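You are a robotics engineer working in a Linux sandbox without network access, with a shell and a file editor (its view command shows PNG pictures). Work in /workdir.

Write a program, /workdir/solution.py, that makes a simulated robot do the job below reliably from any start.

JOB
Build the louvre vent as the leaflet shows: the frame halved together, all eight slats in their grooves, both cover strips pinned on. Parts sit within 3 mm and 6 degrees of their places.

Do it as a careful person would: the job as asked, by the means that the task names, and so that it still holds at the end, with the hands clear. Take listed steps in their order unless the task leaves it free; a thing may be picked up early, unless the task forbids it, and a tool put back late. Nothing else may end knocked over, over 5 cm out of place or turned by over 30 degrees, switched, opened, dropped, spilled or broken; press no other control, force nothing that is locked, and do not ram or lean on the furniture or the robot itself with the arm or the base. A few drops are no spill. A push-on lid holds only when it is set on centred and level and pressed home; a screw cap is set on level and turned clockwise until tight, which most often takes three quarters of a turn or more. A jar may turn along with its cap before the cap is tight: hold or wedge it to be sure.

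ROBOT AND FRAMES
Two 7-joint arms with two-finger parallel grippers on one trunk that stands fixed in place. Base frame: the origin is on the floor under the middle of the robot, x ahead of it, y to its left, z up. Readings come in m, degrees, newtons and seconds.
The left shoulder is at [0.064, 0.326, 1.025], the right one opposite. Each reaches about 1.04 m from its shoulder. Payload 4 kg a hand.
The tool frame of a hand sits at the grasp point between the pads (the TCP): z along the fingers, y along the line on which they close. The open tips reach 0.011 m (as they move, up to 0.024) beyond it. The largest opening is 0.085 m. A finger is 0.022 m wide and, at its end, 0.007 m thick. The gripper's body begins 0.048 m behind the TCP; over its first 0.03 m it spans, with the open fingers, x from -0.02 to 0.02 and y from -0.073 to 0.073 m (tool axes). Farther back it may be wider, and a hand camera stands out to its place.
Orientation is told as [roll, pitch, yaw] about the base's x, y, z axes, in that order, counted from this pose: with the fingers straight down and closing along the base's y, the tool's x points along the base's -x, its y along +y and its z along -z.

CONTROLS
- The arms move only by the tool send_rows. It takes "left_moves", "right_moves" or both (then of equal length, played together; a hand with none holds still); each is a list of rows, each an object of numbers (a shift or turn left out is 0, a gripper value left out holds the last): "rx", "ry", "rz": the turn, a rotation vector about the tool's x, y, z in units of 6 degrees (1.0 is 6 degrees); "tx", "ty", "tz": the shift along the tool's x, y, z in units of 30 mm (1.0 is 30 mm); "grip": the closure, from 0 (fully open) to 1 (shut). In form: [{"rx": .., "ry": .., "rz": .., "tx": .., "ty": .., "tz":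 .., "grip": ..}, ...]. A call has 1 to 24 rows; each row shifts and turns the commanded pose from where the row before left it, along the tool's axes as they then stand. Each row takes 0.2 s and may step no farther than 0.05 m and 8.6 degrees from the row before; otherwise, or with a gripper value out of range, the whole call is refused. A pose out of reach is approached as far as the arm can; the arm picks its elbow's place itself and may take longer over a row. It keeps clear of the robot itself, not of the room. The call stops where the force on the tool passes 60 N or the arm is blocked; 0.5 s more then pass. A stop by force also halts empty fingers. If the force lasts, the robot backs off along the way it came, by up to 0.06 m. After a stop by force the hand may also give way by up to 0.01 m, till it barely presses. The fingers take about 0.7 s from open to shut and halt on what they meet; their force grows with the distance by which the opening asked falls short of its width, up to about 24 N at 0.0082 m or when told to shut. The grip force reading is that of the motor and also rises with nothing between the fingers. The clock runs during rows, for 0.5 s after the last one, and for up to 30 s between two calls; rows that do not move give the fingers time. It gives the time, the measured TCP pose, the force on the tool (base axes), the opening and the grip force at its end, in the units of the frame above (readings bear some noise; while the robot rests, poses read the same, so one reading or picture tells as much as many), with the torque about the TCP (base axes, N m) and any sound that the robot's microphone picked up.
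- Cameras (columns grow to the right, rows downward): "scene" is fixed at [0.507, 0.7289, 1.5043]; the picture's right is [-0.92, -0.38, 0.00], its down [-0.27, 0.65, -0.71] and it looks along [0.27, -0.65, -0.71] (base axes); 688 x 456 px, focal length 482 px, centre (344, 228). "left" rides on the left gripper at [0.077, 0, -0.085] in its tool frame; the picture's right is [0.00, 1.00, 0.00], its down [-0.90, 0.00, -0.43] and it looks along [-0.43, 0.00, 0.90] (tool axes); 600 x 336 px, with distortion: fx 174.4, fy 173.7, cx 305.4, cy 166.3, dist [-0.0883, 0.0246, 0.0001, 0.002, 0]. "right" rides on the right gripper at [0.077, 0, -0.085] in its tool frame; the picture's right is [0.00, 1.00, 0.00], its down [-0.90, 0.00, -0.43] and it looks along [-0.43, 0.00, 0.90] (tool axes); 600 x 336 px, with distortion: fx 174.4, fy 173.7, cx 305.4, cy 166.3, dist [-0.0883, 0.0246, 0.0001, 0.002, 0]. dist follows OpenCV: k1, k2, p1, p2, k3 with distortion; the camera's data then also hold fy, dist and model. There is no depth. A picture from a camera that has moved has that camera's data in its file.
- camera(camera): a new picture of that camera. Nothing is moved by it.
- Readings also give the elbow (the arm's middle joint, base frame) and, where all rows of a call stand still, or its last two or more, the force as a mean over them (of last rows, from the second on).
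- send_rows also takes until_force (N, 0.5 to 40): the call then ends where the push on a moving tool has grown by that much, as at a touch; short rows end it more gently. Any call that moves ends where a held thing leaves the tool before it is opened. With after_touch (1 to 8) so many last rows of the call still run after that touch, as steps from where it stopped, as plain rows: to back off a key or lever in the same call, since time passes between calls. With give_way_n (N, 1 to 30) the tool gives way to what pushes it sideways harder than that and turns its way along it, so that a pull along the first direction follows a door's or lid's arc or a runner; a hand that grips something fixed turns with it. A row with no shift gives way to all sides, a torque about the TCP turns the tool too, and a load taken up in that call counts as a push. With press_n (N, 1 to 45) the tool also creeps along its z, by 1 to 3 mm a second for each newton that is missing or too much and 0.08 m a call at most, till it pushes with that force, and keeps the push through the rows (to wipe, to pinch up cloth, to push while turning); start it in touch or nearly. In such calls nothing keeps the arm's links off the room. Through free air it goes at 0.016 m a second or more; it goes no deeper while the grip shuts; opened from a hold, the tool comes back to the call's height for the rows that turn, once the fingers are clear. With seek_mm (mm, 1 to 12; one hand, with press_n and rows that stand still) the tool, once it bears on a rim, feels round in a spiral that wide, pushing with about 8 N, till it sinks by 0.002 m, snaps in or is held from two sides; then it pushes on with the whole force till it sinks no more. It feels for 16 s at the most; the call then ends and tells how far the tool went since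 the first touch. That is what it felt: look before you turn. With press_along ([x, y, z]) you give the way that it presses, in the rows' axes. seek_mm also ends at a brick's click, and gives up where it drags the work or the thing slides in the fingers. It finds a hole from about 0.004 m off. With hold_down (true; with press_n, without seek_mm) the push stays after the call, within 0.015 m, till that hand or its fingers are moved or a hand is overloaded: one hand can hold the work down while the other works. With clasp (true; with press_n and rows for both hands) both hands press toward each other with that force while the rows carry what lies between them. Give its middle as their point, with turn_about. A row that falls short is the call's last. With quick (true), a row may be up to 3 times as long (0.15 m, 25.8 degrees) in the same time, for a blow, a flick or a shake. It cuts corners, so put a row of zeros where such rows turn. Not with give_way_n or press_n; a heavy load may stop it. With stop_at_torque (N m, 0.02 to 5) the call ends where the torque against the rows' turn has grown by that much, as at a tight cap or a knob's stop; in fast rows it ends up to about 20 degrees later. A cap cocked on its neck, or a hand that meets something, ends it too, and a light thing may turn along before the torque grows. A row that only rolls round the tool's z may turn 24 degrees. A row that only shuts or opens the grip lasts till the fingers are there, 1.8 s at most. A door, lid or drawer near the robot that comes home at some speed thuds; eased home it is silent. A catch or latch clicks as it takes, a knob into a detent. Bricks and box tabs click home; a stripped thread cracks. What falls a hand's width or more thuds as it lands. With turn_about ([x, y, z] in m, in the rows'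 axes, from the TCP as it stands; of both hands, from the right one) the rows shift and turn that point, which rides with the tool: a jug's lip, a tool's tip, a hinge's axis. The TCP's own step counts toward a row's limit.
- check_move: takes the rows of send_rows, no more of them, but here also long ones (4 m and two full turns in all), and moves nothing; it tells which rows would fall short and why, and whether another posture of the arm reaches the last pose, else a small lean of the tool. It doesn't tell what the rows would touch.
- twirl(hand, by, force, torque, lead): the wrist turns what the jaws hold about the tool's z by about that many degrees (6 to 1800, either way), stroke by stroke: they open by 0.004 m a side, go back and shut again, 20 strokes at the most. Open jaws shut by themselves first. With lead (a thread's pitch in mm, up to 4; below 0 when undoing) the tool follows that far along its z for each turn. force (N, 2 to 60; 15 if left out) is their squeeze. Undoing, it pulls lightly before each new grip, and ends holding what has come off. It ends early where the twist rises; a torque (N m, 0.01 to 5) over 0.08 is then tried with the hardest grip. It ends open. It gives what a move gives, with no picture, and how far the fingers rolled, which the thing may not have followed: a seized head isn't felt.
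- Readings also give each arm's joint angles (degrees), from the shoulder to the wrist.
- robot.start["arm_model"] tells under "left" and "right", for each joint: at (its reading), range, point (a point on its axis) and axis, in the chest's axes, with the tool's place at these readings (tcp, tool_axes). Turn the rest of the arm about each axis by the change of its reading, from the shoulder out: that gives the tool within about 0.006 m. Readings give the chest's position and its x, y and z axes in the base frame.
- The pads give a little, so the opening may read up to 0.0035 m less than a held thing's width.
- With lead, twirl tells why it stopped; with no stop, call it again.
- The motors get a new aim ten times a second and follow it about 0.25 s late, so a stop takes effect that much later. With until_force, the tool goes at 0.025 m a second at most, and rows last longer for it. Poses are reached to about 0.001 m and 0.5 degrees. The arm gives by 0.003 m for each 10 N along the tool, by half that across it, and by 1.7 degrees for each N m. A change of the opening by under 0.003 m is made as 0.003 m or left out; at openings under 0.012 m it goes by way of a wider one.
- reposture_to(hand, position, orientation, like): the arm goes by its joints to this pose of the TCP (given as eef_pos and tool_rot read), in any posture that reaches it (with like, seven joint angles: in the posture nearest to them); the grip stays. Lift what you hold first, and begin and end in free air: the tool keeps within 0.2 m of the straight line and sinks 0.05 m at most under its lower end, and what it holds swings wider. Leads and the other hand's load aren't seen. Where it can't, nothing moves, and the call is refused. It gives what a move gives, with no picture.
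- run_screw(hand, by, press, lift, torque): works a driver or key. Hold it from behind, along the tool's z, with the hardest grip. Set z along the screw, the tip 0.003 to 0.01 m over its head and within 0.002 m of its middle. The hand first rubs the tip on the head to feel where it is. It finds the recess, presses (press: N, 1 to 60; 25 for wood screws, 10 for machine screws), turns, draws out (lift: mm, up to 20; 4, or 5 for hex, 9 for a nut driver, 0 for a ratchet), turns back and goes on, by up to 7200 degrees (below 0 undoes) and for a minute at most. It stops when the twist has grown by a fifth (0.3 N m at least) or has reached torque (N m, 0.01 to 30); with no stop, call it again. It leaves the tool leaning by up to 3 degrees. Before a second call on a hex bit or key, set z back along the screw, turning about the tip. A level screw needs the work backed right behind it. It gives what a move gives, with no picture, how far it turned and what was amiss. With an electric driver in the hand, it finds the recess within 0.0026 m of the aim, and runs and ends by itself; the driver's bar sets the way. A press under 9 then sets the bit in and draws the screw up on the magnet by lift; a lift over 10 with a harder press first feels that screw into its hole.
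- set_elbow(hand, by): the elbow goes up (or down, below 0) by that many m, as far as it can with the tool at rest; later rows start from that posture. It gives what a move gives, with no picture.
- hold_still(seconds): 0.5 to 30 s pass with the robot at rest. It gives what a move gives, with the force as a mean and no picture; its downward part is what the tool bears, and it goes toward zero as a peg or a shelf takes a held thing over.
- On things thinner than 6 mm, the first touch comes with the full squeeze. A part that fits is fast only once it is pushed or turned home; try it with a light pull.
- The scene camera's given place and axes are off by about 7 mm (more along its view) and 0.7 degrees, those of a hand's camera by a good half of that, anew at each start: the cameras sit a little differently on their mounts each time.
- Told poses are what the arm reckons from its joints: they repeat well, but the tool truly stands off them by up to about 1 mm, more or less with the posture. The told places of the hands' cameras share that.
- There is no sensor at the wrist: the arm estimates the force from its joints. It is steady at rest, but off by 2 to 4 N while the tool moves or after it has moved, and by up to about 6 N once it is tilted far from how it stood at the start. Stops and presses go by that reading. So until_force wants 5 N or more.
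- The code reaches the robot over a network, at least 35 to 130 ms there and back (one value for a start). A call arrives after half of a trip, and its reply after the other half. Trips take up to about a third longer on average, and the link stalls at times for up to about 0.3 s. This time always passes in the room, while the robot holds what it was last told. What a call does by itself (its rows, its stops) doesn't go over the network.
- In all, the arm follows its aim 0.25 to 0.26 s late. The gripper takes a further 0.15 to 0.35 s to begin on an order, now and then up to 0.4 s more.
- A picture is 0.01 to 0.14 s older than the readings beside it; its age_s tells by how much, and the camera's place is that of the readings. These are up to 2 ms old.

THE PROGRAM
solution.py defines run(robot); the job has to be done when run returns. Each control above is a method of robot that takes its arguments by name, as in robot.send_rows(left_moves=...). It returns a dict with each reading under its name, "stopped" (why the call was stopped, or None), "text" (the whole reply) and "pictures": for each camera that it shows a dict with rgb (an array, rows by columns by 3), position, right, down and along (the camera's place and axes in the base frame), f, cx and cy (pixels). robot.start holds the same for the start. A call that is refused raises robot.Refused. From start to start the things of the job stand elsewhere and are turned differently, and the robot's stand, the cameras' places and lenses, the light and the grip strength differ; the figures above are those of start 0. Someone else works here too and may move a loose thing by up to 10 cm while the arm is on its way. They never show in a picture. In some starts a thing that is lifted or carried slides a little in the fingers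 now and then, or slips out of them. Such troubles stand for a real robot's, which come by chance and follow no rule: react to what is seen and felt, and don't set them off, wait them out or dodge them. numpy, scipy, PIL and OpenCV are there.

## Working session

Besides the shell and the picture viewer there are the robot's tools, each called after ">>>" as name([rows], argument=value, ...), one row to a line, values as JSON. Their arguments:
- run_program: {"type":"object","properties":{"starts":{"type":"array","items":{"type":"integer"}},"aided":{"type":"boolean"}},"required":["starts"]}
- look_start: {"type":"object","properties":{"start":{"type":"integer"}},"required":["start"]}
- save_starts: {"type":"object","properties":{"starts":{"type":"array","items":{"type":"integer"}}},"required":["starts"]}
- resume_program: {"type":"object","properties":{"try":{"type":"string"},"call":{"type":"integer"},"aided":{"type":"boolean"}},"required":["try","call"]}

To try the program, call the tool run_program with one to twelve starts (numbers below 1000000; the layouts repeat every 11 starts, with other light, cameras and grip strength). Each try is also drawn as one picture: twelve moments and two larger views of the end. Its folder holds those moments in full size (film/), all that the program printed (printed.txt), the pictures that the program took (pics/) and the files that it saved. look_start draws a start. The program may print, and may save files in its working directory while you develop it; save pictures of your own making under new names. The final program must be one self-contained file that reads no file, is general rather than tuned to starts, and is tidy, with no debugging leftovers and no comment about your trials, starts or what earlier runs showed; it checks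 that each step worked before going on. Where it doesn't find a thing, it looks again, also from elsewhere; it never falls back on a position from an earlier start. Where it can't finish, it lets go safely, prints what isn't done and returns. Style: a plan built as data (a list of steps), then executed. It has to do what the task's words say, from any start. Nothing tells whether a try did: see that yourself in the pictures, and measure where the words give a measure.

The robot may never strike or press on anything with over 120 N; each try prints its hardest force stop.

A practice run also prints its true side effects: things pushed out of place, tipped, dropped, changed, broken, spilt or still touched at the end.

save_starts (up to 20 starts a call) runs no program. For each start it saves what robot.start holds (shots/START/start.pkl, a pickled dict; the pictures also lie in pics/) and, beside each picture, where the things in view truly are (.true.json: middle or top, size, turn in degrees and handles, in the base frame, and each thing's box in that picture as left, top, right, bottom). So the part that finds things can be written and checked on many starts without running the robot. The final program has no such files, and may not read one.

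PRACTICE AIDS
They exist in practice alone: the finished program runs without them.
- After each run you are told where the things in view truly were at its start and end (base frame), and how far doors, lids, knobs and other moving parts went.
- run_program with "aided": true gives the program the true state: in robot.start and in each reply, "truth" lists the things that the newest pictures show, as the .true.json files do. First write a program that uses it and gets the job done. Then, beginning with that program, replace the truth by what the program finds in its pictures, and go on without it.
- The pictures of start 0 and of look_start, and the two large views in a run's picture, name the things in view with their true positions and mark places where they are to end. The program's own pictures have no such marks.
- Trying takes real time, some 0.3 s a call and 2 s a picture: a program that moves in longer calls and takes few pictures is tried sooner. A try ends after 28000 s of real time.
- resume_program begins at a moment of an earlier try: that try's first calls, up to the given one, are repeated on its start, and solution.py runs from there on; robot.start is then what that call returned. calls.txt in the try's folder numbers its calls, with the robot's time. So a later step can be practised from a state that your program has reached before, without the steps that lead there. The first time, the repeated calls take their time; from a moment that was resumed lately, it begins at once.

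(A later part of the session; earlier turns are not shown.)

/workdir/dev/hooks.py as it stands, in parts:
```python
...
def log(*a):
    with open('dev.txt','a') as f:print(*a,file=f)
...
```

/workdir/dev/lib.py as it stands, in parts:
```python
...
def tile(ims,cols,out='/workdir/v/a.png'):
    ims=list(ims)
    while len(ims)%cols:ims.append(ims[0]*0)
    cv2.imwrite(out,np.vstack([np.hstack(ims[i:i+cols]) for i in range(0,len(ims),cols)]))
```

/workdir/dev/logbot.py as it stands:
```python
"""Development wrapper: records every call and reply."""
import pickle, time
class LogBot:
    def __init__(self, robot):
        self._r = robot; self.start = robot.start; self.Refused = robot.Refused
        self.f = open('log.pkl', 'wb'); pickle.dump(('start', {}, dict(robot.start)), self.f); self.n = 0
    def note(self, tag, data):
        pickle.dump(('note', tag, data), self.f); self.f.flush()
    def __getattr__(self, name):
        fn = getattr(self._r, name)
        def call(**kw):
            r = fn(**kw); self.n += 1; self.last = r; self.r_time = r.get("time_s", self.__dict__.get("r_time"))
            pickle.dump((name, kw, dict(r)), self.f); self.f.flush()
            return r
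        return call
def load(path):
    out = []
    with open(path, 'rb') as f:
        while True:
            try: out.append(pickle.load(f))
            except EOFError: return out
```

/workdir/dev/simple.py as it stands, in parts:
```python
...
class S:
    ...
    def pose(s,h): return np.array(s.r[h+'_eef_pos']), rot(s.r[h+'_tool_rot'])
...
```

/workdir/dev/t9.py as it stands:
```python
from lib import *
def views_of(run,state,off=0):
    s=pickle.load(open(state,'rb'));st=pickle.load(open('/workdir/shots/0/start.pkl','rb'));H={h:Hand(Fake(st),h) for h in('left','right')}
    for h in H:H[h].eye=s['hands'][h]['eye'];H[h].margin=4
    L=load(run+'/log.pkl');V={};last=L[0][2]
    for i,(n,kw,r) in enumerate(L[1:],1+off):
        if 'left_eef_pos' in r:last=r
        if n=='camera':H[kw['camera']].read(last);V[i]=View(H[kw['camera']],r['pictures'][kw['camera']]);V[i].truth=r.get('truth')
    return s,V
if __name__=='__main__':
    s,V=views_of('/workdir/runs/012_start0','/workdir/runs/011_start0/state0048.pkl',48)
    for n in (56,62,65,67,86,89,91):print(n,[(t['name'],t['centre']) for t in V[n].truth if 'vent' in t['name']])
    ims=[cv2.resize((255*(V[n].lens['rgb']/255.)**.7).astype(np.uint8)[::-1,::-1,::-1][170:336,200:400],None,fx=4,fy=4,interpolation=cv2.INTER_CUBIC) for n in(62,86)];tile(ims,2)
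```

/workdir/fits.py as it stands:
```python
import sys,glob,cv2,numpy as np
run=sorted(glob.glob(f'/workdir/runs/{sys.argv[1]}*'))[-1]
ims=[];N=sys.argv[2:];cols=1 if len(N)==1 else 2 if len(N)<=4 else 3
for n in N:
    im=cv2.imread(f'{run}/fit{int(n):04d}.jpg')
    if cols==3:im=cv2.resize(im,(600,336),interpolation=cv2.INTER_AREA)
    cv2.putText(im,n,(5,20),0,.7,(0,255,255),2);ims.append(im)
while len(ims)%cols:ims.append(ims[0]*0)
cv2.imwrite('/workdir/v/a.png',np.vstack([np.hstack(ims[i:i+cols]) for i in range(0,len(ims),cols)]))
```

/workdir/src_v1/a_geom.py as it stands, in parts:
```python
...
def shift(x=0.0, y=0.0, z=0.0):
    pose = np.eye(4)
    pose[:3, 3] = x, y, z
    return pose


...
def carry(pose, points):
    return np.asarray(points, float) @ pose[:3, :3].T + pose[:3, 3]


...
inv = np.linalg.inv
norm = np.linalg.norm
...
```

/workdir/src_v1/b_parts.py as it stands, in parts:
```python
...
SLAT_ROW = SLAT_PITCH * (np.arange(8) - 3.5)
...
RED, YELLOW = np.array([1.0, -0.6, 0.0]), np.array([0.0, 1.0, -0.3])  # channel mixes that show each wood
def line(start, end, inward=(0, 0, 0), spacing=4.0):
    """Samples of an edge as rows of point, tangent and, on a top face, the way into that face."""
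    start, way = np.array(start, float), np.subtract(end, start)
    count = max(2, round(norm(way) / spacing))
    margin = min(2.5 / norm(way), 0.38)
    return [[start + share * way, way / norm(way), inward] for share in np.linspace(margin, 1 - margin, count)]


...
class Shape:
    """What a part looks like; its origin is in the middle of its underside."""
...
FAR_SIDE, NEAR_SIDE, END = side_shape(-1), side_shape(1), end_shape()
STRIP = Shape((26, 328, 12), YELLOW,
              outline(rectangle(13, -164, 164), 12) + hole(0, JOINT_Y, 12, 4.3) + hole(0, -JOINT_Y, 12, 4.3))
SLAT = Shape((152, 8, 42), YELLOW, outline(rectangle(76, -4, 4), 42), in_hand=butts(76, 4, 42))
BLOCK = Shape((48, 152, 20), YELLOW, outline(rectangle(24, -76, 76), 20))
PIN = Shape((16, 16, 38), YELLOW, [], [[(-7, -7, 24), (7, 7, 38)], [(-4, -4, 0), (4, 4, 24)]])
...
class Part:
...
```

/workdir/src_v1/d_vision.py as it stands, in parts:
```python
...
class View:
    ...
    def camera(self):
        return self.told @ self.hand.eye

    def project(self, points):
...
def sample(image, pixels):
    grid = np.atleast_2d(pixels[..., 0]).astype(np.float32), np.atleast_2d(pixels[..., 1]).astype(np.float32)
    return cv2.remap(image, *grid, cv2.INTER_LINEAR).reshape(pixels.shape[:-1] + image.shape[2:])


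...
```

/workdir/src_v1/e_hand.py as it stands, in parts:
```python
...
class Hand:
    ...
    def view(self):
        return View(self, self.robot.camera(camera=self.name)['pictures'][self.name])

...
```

>>> run_program(starts=[3,4,5,6], aided=true)

```text
start 3: the program ran to its end; ended at 382 s after 261 calls; force stops 0; side effects: none; picture: runs/017_start3/film.png
truly, at the start (base frame, m): far vent side middle [0.775, 0.002, 0.762], turned -91.0 degrees; near vent side middle [0.631, -0.016, 0.762], turned -90.0 degrees; vent end middle [0.732, -0.232, 0.762], turned -86.0 degrees; cover strip middle [0.811, -0.351, 0.746], turned 1.0 degrees; vent end middle [0.739, -0.277, 0.762], turned -89.0 degrees; cover strip middle [0.767, -0.419, 0.746], turned 4.0 degrees; louvre slat middle [0.778, 0.46, 0.769], turned -94.0 degrees; louvre slat middle [0.776, 0.431, 0.769], turned -94.0 degrees; louvre slat middle [0.774, 0.403, 0.769], turned -94.0 degrees; louvre slat middle [0.772, 0.374, 0.769], turned -94.0 degrees; louvre slat middle [0.77, 0.345, 0.769], turned -94.0 degrees; louvre slat middle [0.768, 0.316, 0.769], turned -94.0 degrees; louvre slat middle [0.766, 0.287, 0.769], turned -94.0 degrees; louvre slat middle [0.764, 0.258, 0.769], turned -94.0 degrees; headed pin middle [0.613, 0.386, 0.769], turned -76.0 degrees; headed pin middle [0.623, 0.349, 0.769], turned -76.0 degrees
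truly, at the end (base frame, m): far vent side middle [0.731, 0.032, 0.762], turned -96.0 degrees; near vent side middle [0.572, 0.051, 0.762], turned -96.0 degrees; vent end middle [0.666, 0.181, 0.762], turned -97.0 degrees; cover strip middle [0.811, -0.351, 0.746], turned 1.0 degrees; vent end middle [0.637, -0.098, 0.762], turned -97.0 degrees; cover strip middle [0.767, -0.419, 0.746], turned 4.0 degrees; louvre slat middle [0.76, 0.421, 0.783], turned -94.0 degrees; louvre slat middle [0.709, 0.276, 0.766], turned -5.0 degrees; louvre slat middle [0.647, 0.002, 0.792], turned 84.0 degrees; louvre slat middle [0.673, 0.233, 0.76], turned 177.0 degrees; louvre slat middle [0.651, 0.031, 0.792], turned 84.0 degrees; louvre slat middle [0.655, 0.065, 0.792], turned 84.0 degrees; louvre slat middle [0.655, 0.1, 0.788], turned 89.0 degrees; louvre slat middle [0.662, 0.143, 0.764], turned -97.0 degrees; headed pin middle [0.623, 0.36, 0.769], turned -88.0 degrees; headed pin middle [0.624, 0.322, 0.769], turned -88.0 degrees

start 4: the program ran to its end; ended at 354 s after 265 calls; force stops 0; side effects: none; picture: runs/017_start4/film.png
truly, at the start (base frame, m): far vent side middle [0.788, -0.019, 0.762], turned -77.0 degrees; near vent side middle [0.695, 0.014, 0.762], turned -85.0 degrees; vent end middle [0.679, -0.232, 0.762], turned -93.0 degrees; cover strip middle [0.85, -0.345, 0.746], turned 3.0 degrees; vent end middle [0.681, -0.276, 0.762], turned -90.0 degrees; cover strip middle [0.719, -0.443, 0.746], turned -16.0 degrees; louvre slat middle [0.769, 0.437, 0.769], turned -93.0 degrees; louvre slat middle [0.767, 0.408, 0.769], turned -93.0 degrees; louvre slat middle [0.765, 0.379, 0.769], turned -93.0 degrees; louvre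 slat middle [0.764, 0.35, 0.769], turned -93.0 degrees; louvre slat middle [0.762, 0.321, 0.769], turned -93.0 degrees; louvre slat middle [0.76, 0.292, 0.769], turned -93.0 degrees; louvre slat middle [0.759, 0.263, 0.769], turned -93.0 degrees; louvre slat middle [0.757, 0.234, 0.769], turned -93.0 degrees; headed pin middle [0.575, 0.372, 0.769], turned -92.0 degrees; headed pin middle [0.574, 0.334, 0.769], turned -92.0 degrees
truly, at the end (base frame, m): far vent side middle [0.731, 0.032, 0.762], turned -96.0 degrees; near vent side middle [0.571, 0.05, 0.762], turned -96.0 degrees; vent end middle [0.666, 0.18, 0.762], turned -97.0 degrees; cover strip middle [0.85, -0.345, 0.746], turned 3.0 degrees; vent end middle [0.636, -0.098, 0.762], turned -96.0 degrees; cover strip middle [0.719, -0.443, 0.746], turned -16.0 degrees; louvre slat middle [0.741, 0.38, 0.769], turned -92.0 degrees; louvre slat middle [0.72, 0.322, 0.769], turned -92.0 degrees; louvre slat middle [0.645, 0.0, 0.792], turned 86.0 degrees; louvre slat middle [0.676, 0.218, 0.761], turned -98.0 degrees; louvre slat middle [0.65, 0.034, 0.792], turned 85.0 degrees; louvre slat middle [0.654, 0.07, 0.788], turned 95.0 degrees; louvre slat middle [0.658, 0.113, 0.788], turned 81.0 degrees; headed pin middle [0.575, 0.372, 0.769], turned -92.0 degrees; headed pin middle [0.574, 0.334, 0.769], turned -92.0 degrees; headed pin middle [0.573, 0.296, 0.769], turned -92.0 degrees

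start 5: the program ran to its end; ended at 309 s after 193 calls; force stops 0; side effects: none; picture: runs/017_start5/film.png
truly, at the start (base frame, m): far vent side middle [0.791, -0.026, 0.762], turned -110.0 degrees; near vent side middle [0.603, -0.015, 0.762], turned -105.0 degrees; vent end middle [0.692, -0.224, 0.762], turned -91.0 degrees; cover strip middle [0.723, -0.334, 0.746], turned 0.0 degrees; vent end middle [0.663, -0.278, 0.762], turned -97.0 degrees; cover strip middle [0.784, -0.43, 0.746], turned -10.0 degrees; louvre slat middle [0.767, 0.404, 0.769], turned -102.0 degrees; louvre slat middle [0.761, 0.376, 0.769], turned -102.0 degrees; louvre slat middle [0.755, 0.347, 0.769], turned -102.0 degrees; louvre slat middle [0.749, 0.319, 0.769], turned -102.0 degrees; louvre slat middle [0.743, 0.29, 0.769], turned -102.0 degrees; louvre slat middle [0.736, 0.262, 0.769], turned -102.0 degrees; louvre slat middle [0.73, 0.234, 0.769], turned -102.0 degrees; louvre slat middle [0.724, 0.205, 0.769], turned -102.0 degrees; headed pin middle [0.569, 0.306, 0.769], turned -82.0 degrees; headed pin middle [0.575, 0.268, 0.769], turned -82.0 degrees
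truly, at the end (base frame, m): far vent side middle [0.791, -0.016, 0.762], turned -103.0 degrees; near vent side middle [0.634, 0.019, 0.762], turned -103.0 degrees; vent end middle [0.743, 0.138, 0.762], turned -103.0 degrees; cover strip middle [0.723, -0.334, 0.746], turned 0.0 degrees; vent end middle [0.682, -0.135, 0.762], turned -103.0 degrees; cover strip middle [0.784, -0.43, 0.746], turned -10.0 degrees; louvre slat middle [0.777, 0.459, 0.744], turned 84.0 degrees; louvre slat middle [0.758, 0.376, 0.769], turned -102.0 degrees; louvre slat middle [0.715, 0.016, 0.764], turned -103.0 degrees; louvre slat middle [0.739, 0.132, 0.792], turned -103.0 degrees; louvre slat middle [0.721, 0.044, 0.764], turned -103.0 degrees; louvre slat middle [0.729, 0.072, 0.764], turned -103.0 degrees; louvre slat middle [0.733, 0.097, 0.788], turned -105.0 degrees; louvre slat middle [0.734, 0.1, 0.764], turned -103.0 degrees; headed pin middle [0.569, 0.306, 0.769], turned -82.0 degrees; headed pin middle [0.585, 0.193, 0.769], turned -82.0 degrees

start 6: the program ran to its end; ended at 337 s after 218 calls; force stops 0; side effects: none; picture: runs/017_start6/film.png
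truly, at the start (base frame, m): far vent side middle [0.86, 0.005, 0.762], turned -93.0 degrees; near vent side middle [0.701, -0.022, 0.762], turned -97.0 degrees; vent end middle [0.657, -0.23, 0.762], turned -85.0 degrees; cover strip middle [0.742, -0.352, 0.746], turned -1.0 degrees; vent end middle [0.742, -0.279, 0.762], turned -88.0 degrees; cover strip middle [0.72, -0.427, 0.746], turned -7.0 degrees; louvre slat middle [0.788, 0.415, 0.769], turned -104.0 degrees; louvre slat middle [0.781, 0.387, 0.769], turned -104.0 degrees; louvre slat middle [0.774, 0.358, 0.769], turned -104.0 degrees; louvre slat middle [0.767, 0.33, 0.769], turned -104.0 degrees; louvre slat middle [0.76, 0.302, 0.769], turned -104.0 degrees; louvre slat middle [0.753, 0.274, 0.769], turned -104.0 degrees; louvre slat middle [0.746, 0.246, 0.769], turned -104.0 degrees; louvre slat middle [0.739, 0.218, 0.769], turned -104.0 degrees; headed pin middle [0.623, 0.38, 0.769], turned -90.0 degrees; headed pin middle [0.624, 0.342, 0.769], turned -90.0 degrees
truly, at the end (base frame, m): far vent side middle [0.74, 0.008, 0.762], turned -99.0 degrees; near vent side middle [0.582, 0.035, 0.762], turned -99.0 degrees; vent end middle [0.683, 0.16, 0.762], turned -100.0 degrees; cover strip middle [0.742, -0.352, 0.746], turned -1.0 degrees; vent end middle [0.639, -0.117, 0.762], turned -100.0 degrees; cover strip middle [0.72, -0.427, 0.746], turned -7.0 degrees; louvre slat middle [0.761, 0.355, 0.783], turned -102.0 degrees; louvre slat middle [0.744, 0.292, 0.766], turned -89.0 degrees; louvre slat middle [0.664, 0.035, 0.764], turned -100.0 degrees; louvre slat middle [0.693, 0.201, 0.76], turned -104.0 degrees; louvre slat middle [0.667, 0.064, 0.764], turned -100.0 degrees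; louvre slat middle [0.672, 0.093, 0.764], turned -100.0 degrees; louvre slat middle [0.676, 0.121, 0.788], turned -91.0 degrees; louvre slat middle [0.676, 0.121, 0.764], turned -100.0 degrees; headed pin middle [0.623, 0.38, 0.769], turned -90.0 degrees; headed pin middle [0.624, 0.342, 0.769], turned -90.0 degrees
```

View /workdir/runs/017_start3/film.png

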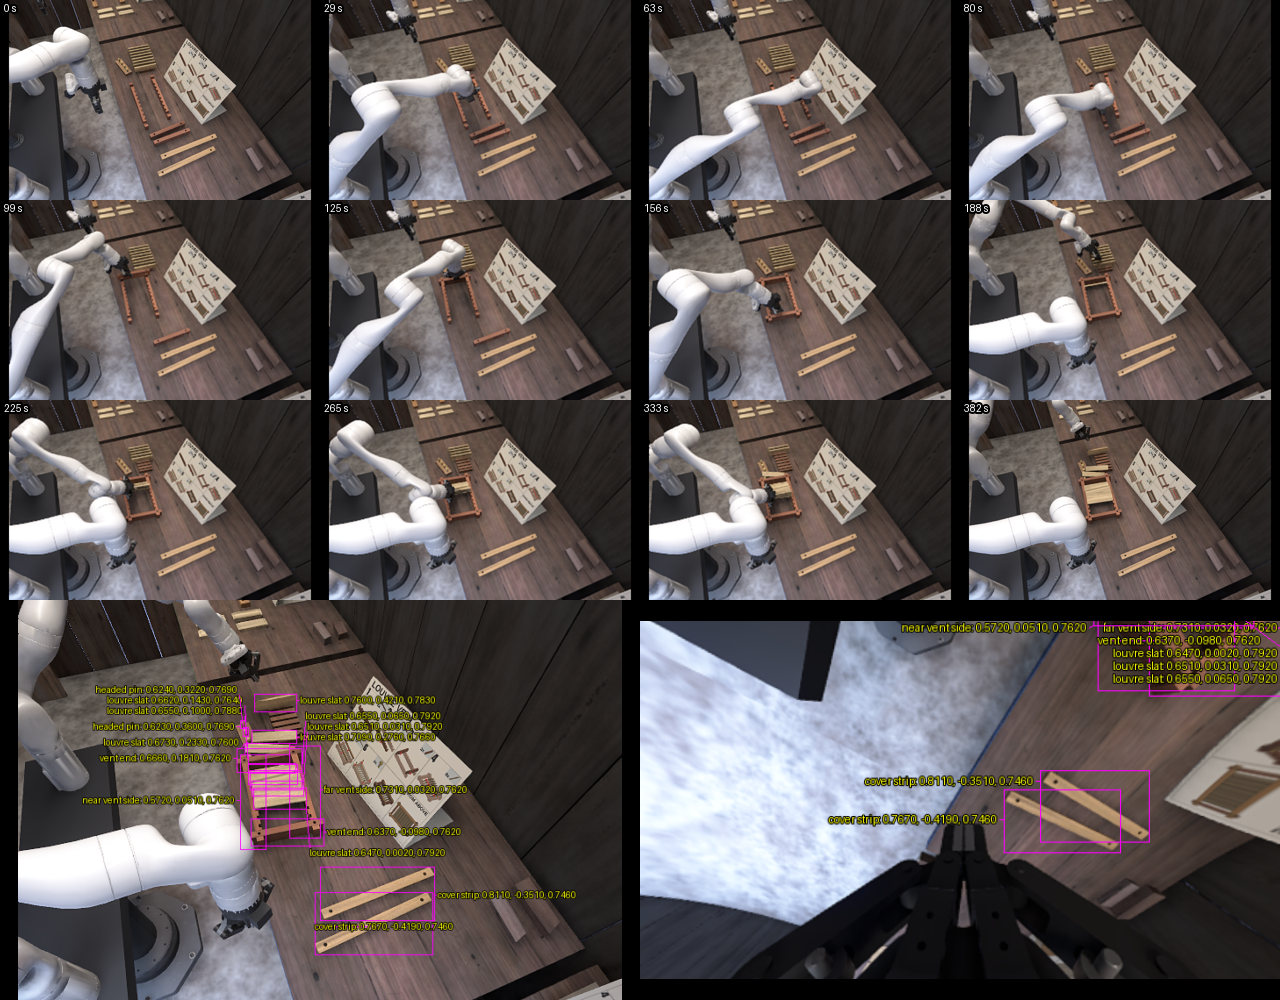

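```bash
cd /workdir && for s in 3 4 5 6; do echo == $s; grep -E "GATHER|TROUBLE|====" runs/017_start$s/dev.txt; done; cat > dev/track.py <<'E'
import sys,glob
sys.path.insert(0,'/workdir/dev')
from logbot import load
run=sorted(glob.glob(f'/workdir/runs/{sys.argv[1]}*'))[-1];key=sys.argv[2];last=set()
for i,(n,kw,r) in enumerate(load(run+'/log.pkl')):
    T={(tuple(t['centre']),t['yaw'],t.get('tilt')) for t in r.get('truth') or [] if key in t['name']}
    if T-last:print(i,n,r.get('time_s'),sorted(T-last))
    last|=T
E
python dev/track.py 017_start3 pin; python dev/track.py 015_start3 pin | head
```

```text
== 3
[91] ==== frame
[123] ==== slat 2 share 1.75
GATHER slat 2 share 1.75 [115, 117, 119, 121, 123] [658.   117.69]
TROUBLE slat 3 the slat 3 does not go into its grooves
TROUBLE slat 4 the slat 4 does not go into its grooves
[200] ==== slat 5 share 0.80
GATHER slat 5 share 0.80 [192, 194, 196, 198, 200] [686.68 231.41]
TROUBLE slat 6 the slat 6 does not go into its grooves
[246] ==== slat 7 share 0.55
GATHER slat 7 share 0.55 [240, 242, 244, 246] [716.   304.41]
[261] ==== slat 8 share 0.15
GATHER slat 8 share 0.15 [257, 259, 261] [759.87 421.22]
== 4
[104] ==== frame
[136] ==== slat 2 share 1.58
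GATHER slat 2 share 1.58 [128, 130, 132, 134, 136] [660.2  134.59]
TROUBLE slat 3 the slat 3 does not go into its grooves
TROUBLE slat 4 the slat 4 does not go into its grooves
[213] ==== slat 5 share 0.82
GATHER slat 5 share 0.82 [205, 207, 209, 211, 213] [684.06 221.48]
TROUBLE slat 6 the slat 6 does not go into its grooves
TROUBLE slat 7 the slat 7 slipped out of the fingers: stopped in row 6 (left hand): the held thing left the tool; the commanded pose is now the measured one
[265] ==== slat 8 share 0.23
GATHER slat 8 share 0.23 [261, 263, 265] [741.89 380.14]
== 5
[91] ==== frame
[119] ==== slat 2 share 1.34
GATHER slat 2 share 1.34 [115, 117, 119] [738.12 118.27]
[160] ==== slat 5 share 0.99
GATHER slat 5 share 0.99 [156, 158, 160] [746.04 153.56]
TROUBLE slat 7 the slat 7 slipped out of the fingers: stopped in row 2 (left hand): the held thing left the tool; the commanded pose is now the measured one
[193] ==== slat 8 share 0.02
GATHER slat 8 share 0.02 [191, 193] [765.23 399.63]
== 6
[104] ==== frame
[136] ==== slat 2 share 1.28
GATHER slat 2 share 1.28 [128, 130, 132, 134, 136] [680.79 144.4 ]
[179] ==== slat 5 share 0.74
GATHER slat 5 share 0.74 [173, 175, 177, 179] [705.77 214.14]
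[205] ==== slat 7 share 0.33
GATHER slat 7 share 0.33 [203, 205] [749.71 316.36]
[218] ==== slat 8 share 0.25
GATHER slat 8 share 0.25 [216, 218] [763.22 355.33]
0 start 0.0 [((0.613, 0.386, 0.769), -76.0, 0), ((0.623, 0.349, 0.769), -76.0, 0)]
188 send_rows 289.3 [((0.623, 0.36, 0.769), -88.0, 0), ((0.624, 0.323, 0.769), -88.0, 1)]
189 send_rows 290.5 [((0.624, 0.322, 0.769), -88.0, 0)]
0 start 0.0 [((0.613, 0.386, 0.769), -76.0, 0), ((0.623, 0.349, 0.769), -76.0, 0)]
252 send_rows 439.6 [((0.623, 0.349, 0.769), -76.0, 1)]
253 send_rows 441.2 [((0.623, 0.349, 0.809), -76.0, 1)]
254 send_rows 445.2 [((0.555, -0.091, 0.825), -110.0, 1)]
256 send_rows 446.1 [((0.555, -0.091, 0.818), -110.0, 1)]
257 send_rows 449.7 [((0.556, -0.09, 0.789), -110.0, 3)]
258 send_rows 450.9 [((0.556, -0.09, 0.789), -107.0, 0)]
264 send_rows 460.7 [((0.613, 0.386, 0.769), -76.0, 2)]
265 send_rows 462.3 [((0.613, 0.386, 0.809), -76.0, 2)]
266 send_rows 464.7 [((0.584, 0.188, 0.825), -110.0, 2)]
```

```bash
cd /workdir && python fits.py 017_start6 128 130 132 134 136 173 175 177 179 203 205 216
```

```text
(no output)
```

View /workdir/v/a.png

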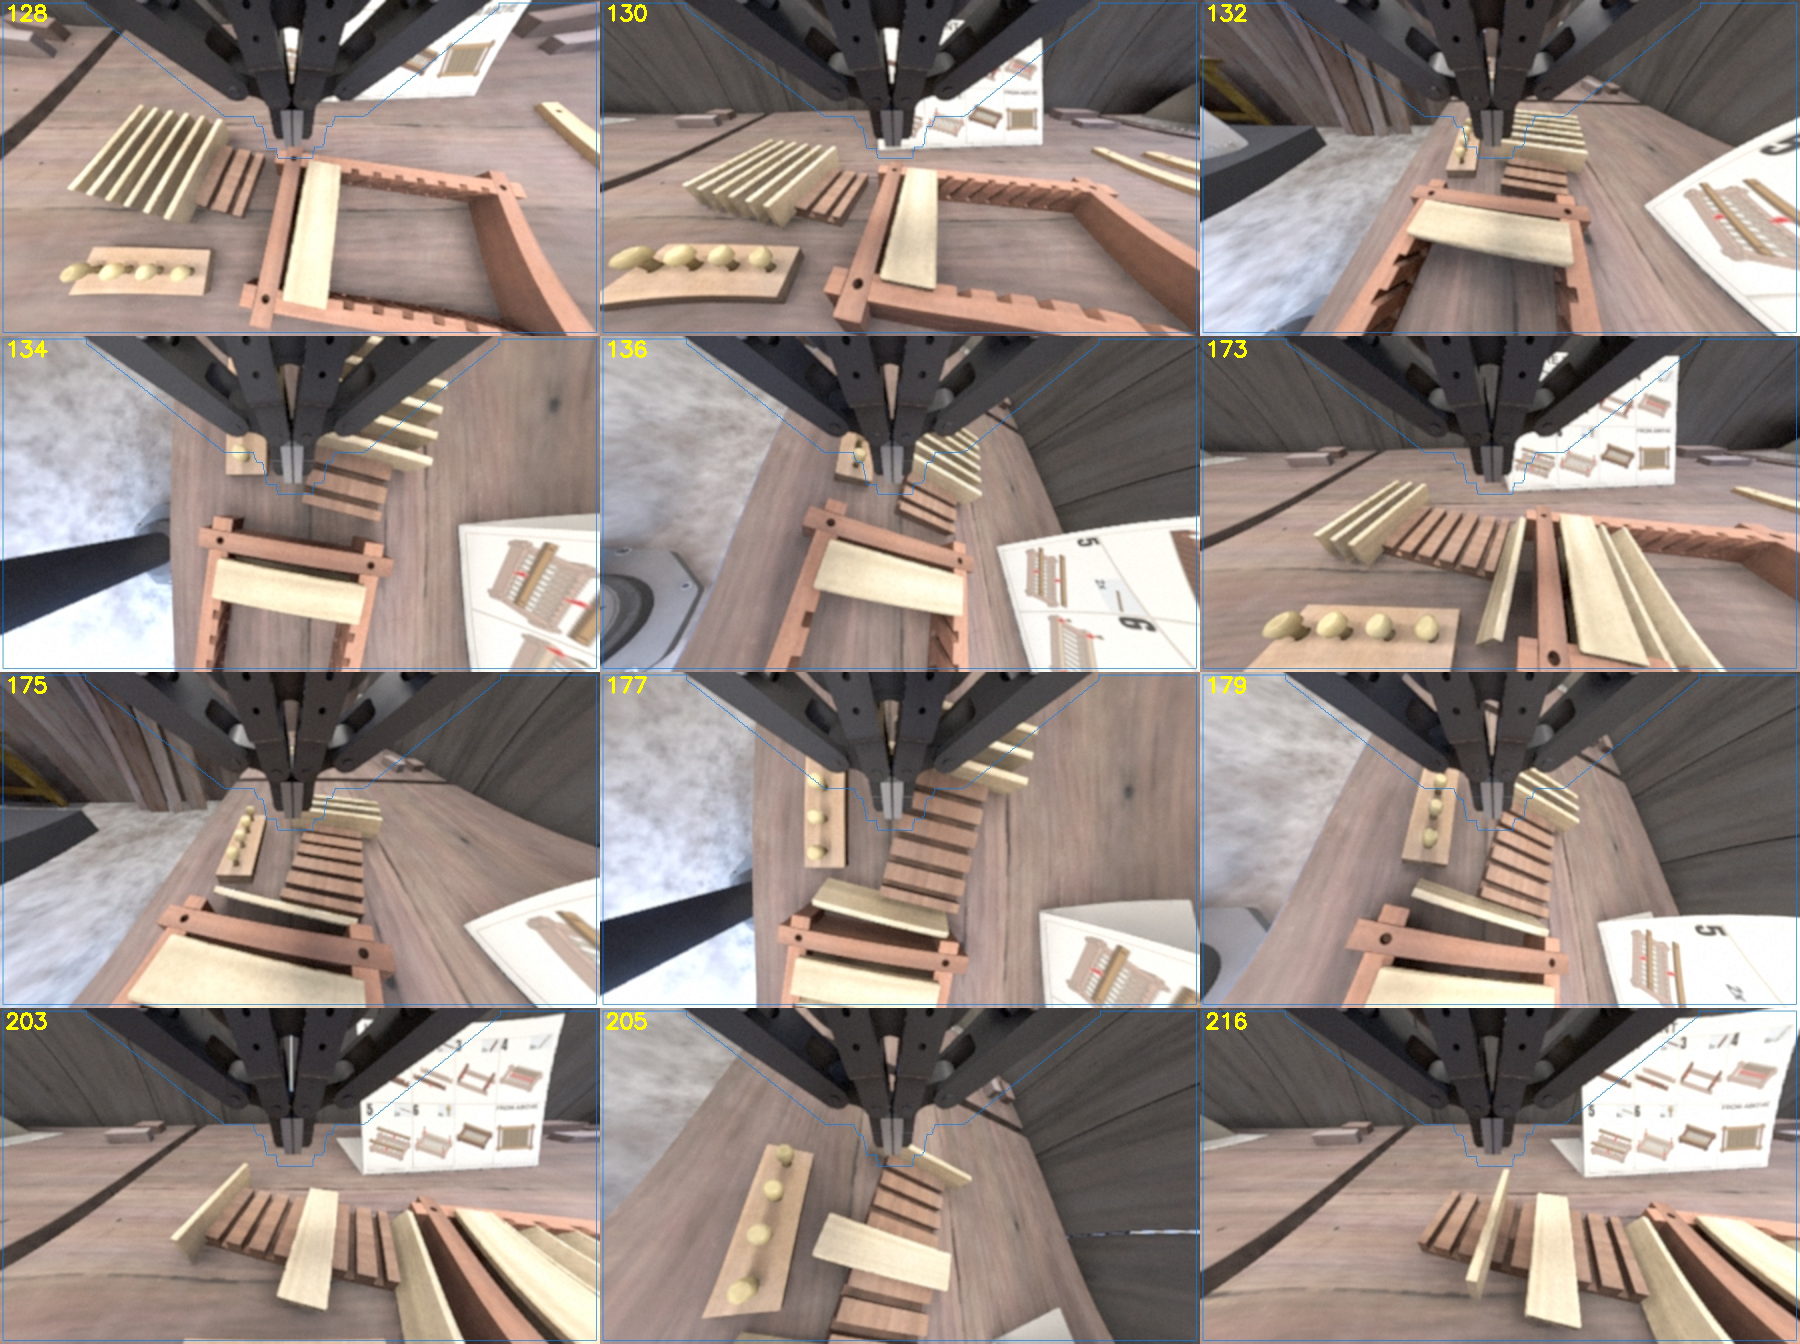

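```bash
cd /workdir && cat > dev/t11.py <<'E'
from t9 import *
s,V=views_of('/workdir/runs/017_start6','/workdir/runs/017_start6/state0104.pkl')
s0=pickle.load(open('/workdir/runs/017_start6/state0104.pkl','rb'))
P=s0['parts']['slat 1']['pose'];rack=P@shift(y=-SLAT_ROW[0],z=-7.5);print(rack,s0['job']['table'])
ims=[]
for n,z in((177,22),(205,22),(216,22),(203,22)):
    v=V[n];x,y=np.meshgrid(np.arange(-60,60,.25),np.arange(-150,150,.25),indexing='ij')
    px=v.project(carry(inv(v.camera)@rack,np.stack([x,y,x*0+z],-1)))
    im=(255*(sample(v.image,px)/255)**.7).astype(np.uint8)[...,::-1].copy()
    for a in range(-60,61,10):cv2.line(im,(0,(a+60)*4),(15,(a+60)*4),(0,255,255));cv2.putText(im,str(a),(18,(a+60)*4+4),0,.4,(0,255,255))
    for a in range(-150,151,10):cv2.line(im,((a+150)*4,0),((a+150)*4,15),(0,255,255));cv2.putText(im,str(a),((a+150)*4-10,28),0,.35,(0,255,255))
    ims.append(im)
tile(ims[:3],1)
E
cd dev && python t11.py
```

```text
[[  0.97   0.25  -0.   763.83]
 [ -0.25   0.97   0.   316.28]
 [  0.     0.     1.   740.13]
 [  0.     0.     0.     1.  ]] 740.1285348814998
```

View /workdir/v/a.png

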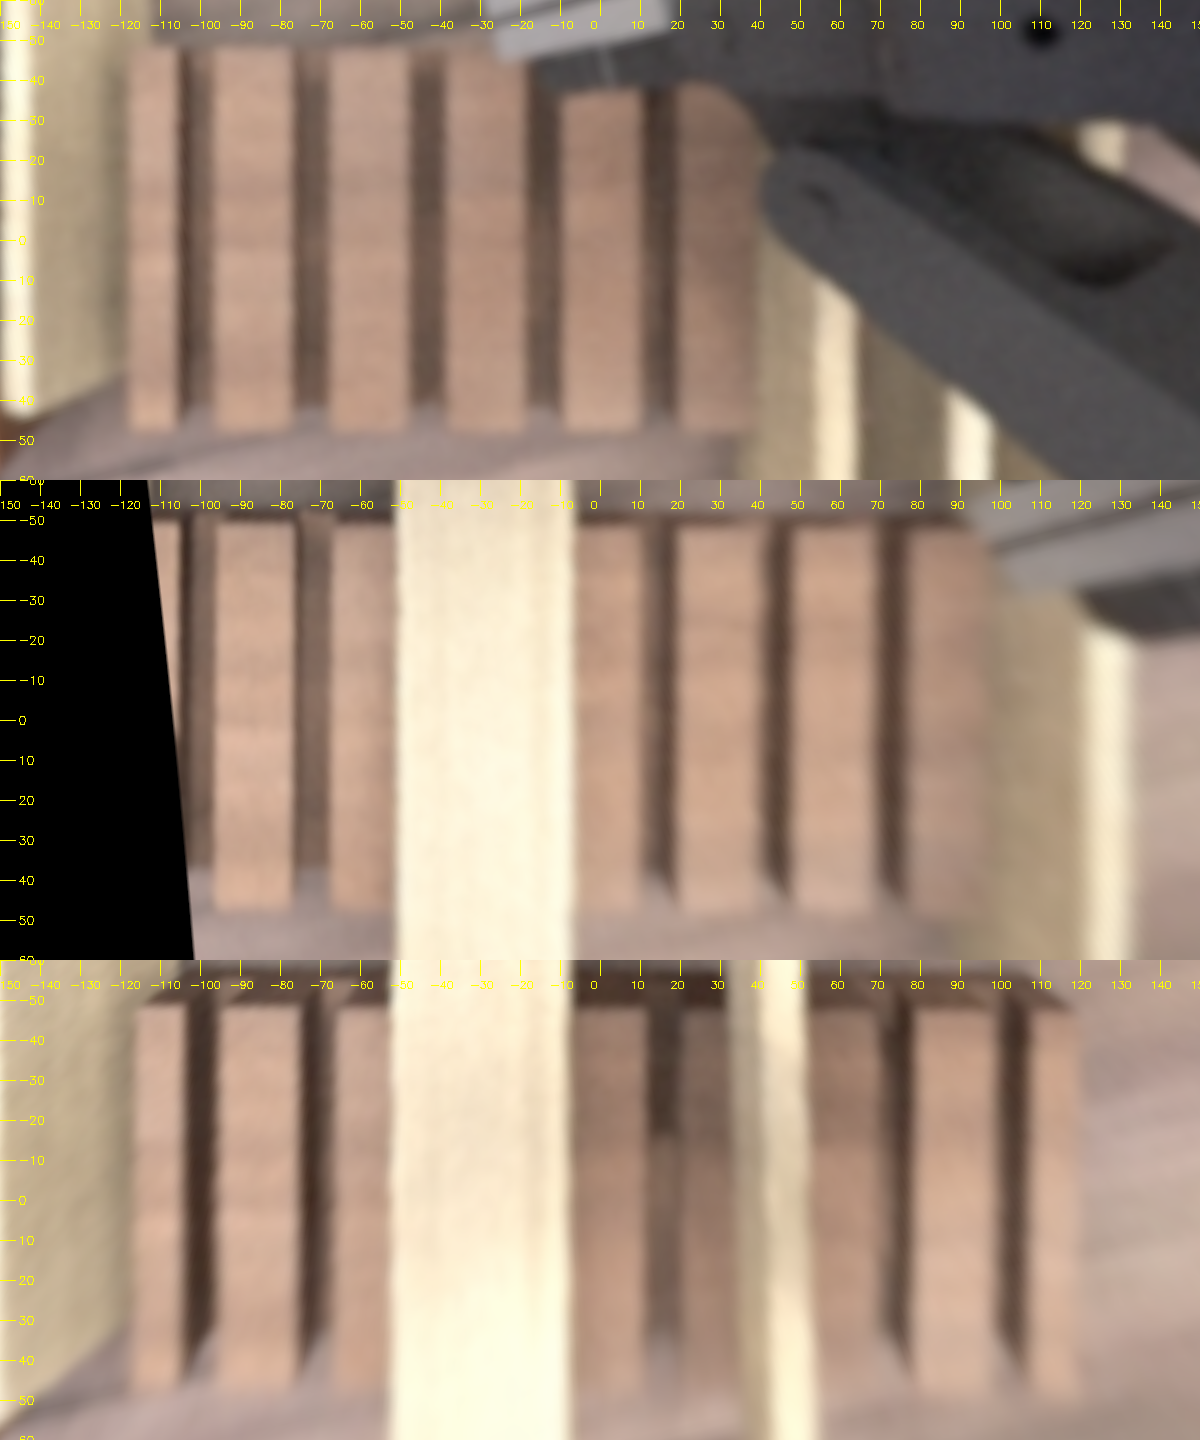

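```bash
cd /workdir && cat > dev/finder.py <<'E'
from t9 import *
import time
RACK=Shape((96,236,22),RED,[],[[(-48,-118,0),(48,118,8)]]+[[(-48,max(-118,y-10),0),(48,min(118,y+10),22)] for y in 29*(np.arange(9)-4)])
PIN.boxes=np.array([[(-7,-7,26),(7,7,38)],[(-3.6,-3.6,0),(3.6,3.6,26)]],float)
def cast(eye,rays,parts,table):
    """How far each ray runs, and the number of the face that it meets."""
    far=np.where(rays[...,2]<0,(table-eye[2])/np.minimum(rays[...,2],-1e-6),1e4);face=np.full(far.shape,-1)
    for i,part in enumerate(parts):
        start,way=carry(inv(part.pose),eye),np.moveaxis(rays@part.pose[:3,:3]+1e-9,-1,0)
        for low,high in part.shape.boxes:
            a,b=(low-start)[:,None,None]/way,(high-start)[:,None,None]/way
            enter=np.minimum(a,b);t=enter.max(0)
            hit=(t>0)&(t<np.maximum(a,b).min(0))&(t<far-1e-3)
            far[hit]=t[hit];face[hit]=3*i+enter[:,hit].argmax(0)
    return far,face
def rays_of(view):
    L=view.lens;h,w=view.free.shape
    grid=np.stack(np.meshgrid(np.arange(w),np.arange(h)),-1).astype(np.float32)
    xy=cv2.undistortPoints(grid.reshape(-1,1,2),np.array([[L['f'],0,L['cx']],[0,L['fy'],L['cy']],[0,0,1]]),np.array(L['dist'])).reshape(h,w,2)
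    r=np.dstack([xy,np.ones((h,w))])@view.camera[:3,:3].T
    return r/norm(r,axis=-1,keepdims=True)
def world(run,n):
    s=pickle.load(open(f'{run}/state{n:04d}.pkl','rb'))
    sh=lambda k:FAR_SIDE if 'far' in k else NEAR_SIDE if 'near' in k else END if 'end' in k else SLAT if 'slat' in k else STRIP if 'strip' in k else BLOCK if 'block' in k else PIN
    P={k:Part(k,sh(k),v['pose']) for k,v in s['parts'].items() if k!='frame'}
    s0=pickle.load(open(sorted(glob.glob(run+'/state*'))[0],'rb'))
    P['rack']=Part('rack',RACK,s0['parts']['slat 1']['pose']@shift(y=-SLAT_ROW[0],z=-7.5))
    return P,s['job']['table']
def cases():
    for run in sorted(glob.glob('/workdir/runs/017_*')):
        _,V=views_of(run,sorted(glob.glob(run+'/state*'))[0])
        for l in open(run+'/dev.txt'):
            m=re.match(r'GATHER (slat \d) .*?\[(.*?)\] \[(.*?)\]',l)
            if m:
                ns=eval(m[2]);yield run,m[1],[V[n] for n in ns],np.array(m[3].split(),float),ns[-1]
if __name__=='__main__':
    ims=[]
    for run,name,views,spot,n in cases():
        if name!='slat 2':continue
        P,table=world(run,n);parts=[p for k,p in P.items() if k!=name]
        v=views[0];t=time.time();far,face=cast(v.camera[:3,3],rays_of(v),parts,table);print(time.time()-t)
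        im=np.log(cv2.GaussianBlur(v.image,(0,0),1)+4);ch=np.dstack([im[...,0]-im[...,1],im[...,1]-im[...,2],im[...,1]])
        ok=(v.free>0)&(far<400);T=np.median(ch[ok&(face<0)],0);ch-=T
        print(run,'table',T)
        for sh,nm in((None,'table'),(SLAT,'slat'),(END,'end'),(NEAR_SIDE,'near'),(RACK,'rack'),(BLOCK,'block'),(PIN,'pin'),(STRIP,'strip')):
            m=ok&(np.isin(face//3,[i for i,p in enumerate(parts) if p.shape is sh]) if sh else face<0);m=cv2.erode(m.astype(np.uint8),np.ones((5,5)))>0
            if m.any():print('  ',nm,m.sum(),np.percentile(ch[m],[10,50,90],axis=0).T.round(2).tolist())
        y=ch[...,1]-ch[...,0];ims+=[np.clip(np.dstack([128+400*y,128+400*y,128+400*y]),0,255).astype(np.uint8)[::-1,::-1],np.clip(np.dstack([128+500*(ch[...,0]+.5*ch[...,1])]*3),0,255).astype(np.uint8)[::-1,::-1]]
        e=cv2.morphologyEx((face+1).astype(np.uint8),cv2.MORPH_GRADIENT,np.ones((2,2)))>0;o=v.lens['rgb'][...,::-1].copy();o[e]=(0,255,0);ims.append(o[::-1,::-1])
    tile(ims,3)
E
cd dev && python finder.py
```

```text
0.8644242286682129
/workdir/runs/017_start3 table [0.19 0.09 4.59]
   table 43893 [[-0.04, -0.0, 0.02], [-0.02, -0.0, 0.12], [-0.25, 0.0, 0.21]]
   slat 9398 [[-0.06, -0.02, 0.03], [0.14, 0.18, 0.25], [-0.54, -0.03, 0.59]]
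   end 9422 [[0.16, 0.19, 0.26], [0.1, 0.12, 0.16], [-0.83, -0.05, 0.28]]
   near 7403 [[-0.02, 0.19, 0.25], [0.12, 0.13, 0.16], [-0.55, 0.29, 0.58]]
   rack 2417 [[0.09, 0.12, 0.23], [0.1, 0.13, 0.21], [-1.22, -0.23, 0.09]]
   block 2940 [[0.02, 0.03, 0.05], [0.12, 0.16, 0.19], [0.18, 0.44, 0.49]]
   pin 1000 [[-0.06, -0.04, 0.03], [0.25, 0.29, 0.36], [-0.25, 0.41, 0.73]]
0.819704532623291
/workdir/runs/017_start4 table [0.16 0.09 4.57]
   table 39713 [[-0.04, -0.0, 0.02], [-0.02, -0.0, 0.05], [-0.26, 0.0, 0.23]]
   slat 12591 [[-0.05, -0.0, 0.05], [0.13, 0.19, 0.27], [-0.53, -0.08, 0.6]]
   end 10876 [[0.16, 0.2, 0.27], [0.1, 0.13, 0.17], [-0.82, -0.07, 0.32]]
   near 6682 [[-0.02, 0.2, 0.33], [0.12, 0.14, 0.19], [-1.18, 0.29, 0.63]]
   rack 2648 [[0.09, 0.12, 0.23], [0.09, 0.12, 0.2], [-1.29, -0.18, 0.12]]
   block 4201 [[0.02, 0.05, 0.06], [0.11, 0.16, 0.18], [0.06, 0.45, 0.51]]
   pin 1961 [[-0.06, -0.03, 0.03], [0.24, 0.28, 0.34], [-0.1, 0.49, 0.79]]
0.8297507762908936
/workdir/runs/017_start5 table [0.2  0.07 4.67]
   table 31232 [[-0.03, -0.0, 0.02], [-0.02, -0.0, 0.03], [-0.23, 0.0, 0.2]]
   slat 17176 [[-0.12, -0.02, 0.02], [0.09, 0.15, 0.2], [-0.25, 0.06, 0.73]]
   end 10716 [[0.15, 0.27, 0.28], [0.1, 0.18, 0.2], [-0.95, -0.66, 0.29]]
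   near 7322 [[0.16, 0.18, 0.24], [0.1, 0.13, 0.15], [-0.75, 0.21, 0.29]]
   rack 4543 [[0.08, 0.1, 0.24], [0.08, 0.1, 0.18], [-1.41, -0.01, 0.25]]
0.8166646957397461
/workdir/runs/017_start6 table [0.17 0.06 4.86]
   table 40002 [[-0.02, -0.0, 0.02], [-0.02, -0.0, 0.02], [-0.28, -0.0, 0.14]]
   slat 12532 [[-0.17, -0.04, 0.02], [0.08, 0.14, 0.23], [-0.56, 0.07, 0.7]]
   end 10796 [[0.14, 0.18, 0.25], [0.09, 0.12, 0.14], [-0.77, -0.12, 0.31]]
   near 5422 [[0.01, 0.17, 0.29], [0.11, 0.13, 0.17], [-1.06, 0.28, 0.43]]
   rack 2813 [[0.08, 0.1, 0.14], [0.08, 0.11, 0.13], [-0.88, -0.13, 0.15]]
   block 3309 [[0.0, 0.03, 0.05], [0.1, 0.14, 0.17], [0.22, 0.45, 0.5]]
   pin 969 [[-0.17, -0.06, -0.0], [0.16, 0.25, 0.31], [0.04, 0.53, 0.69]]
```

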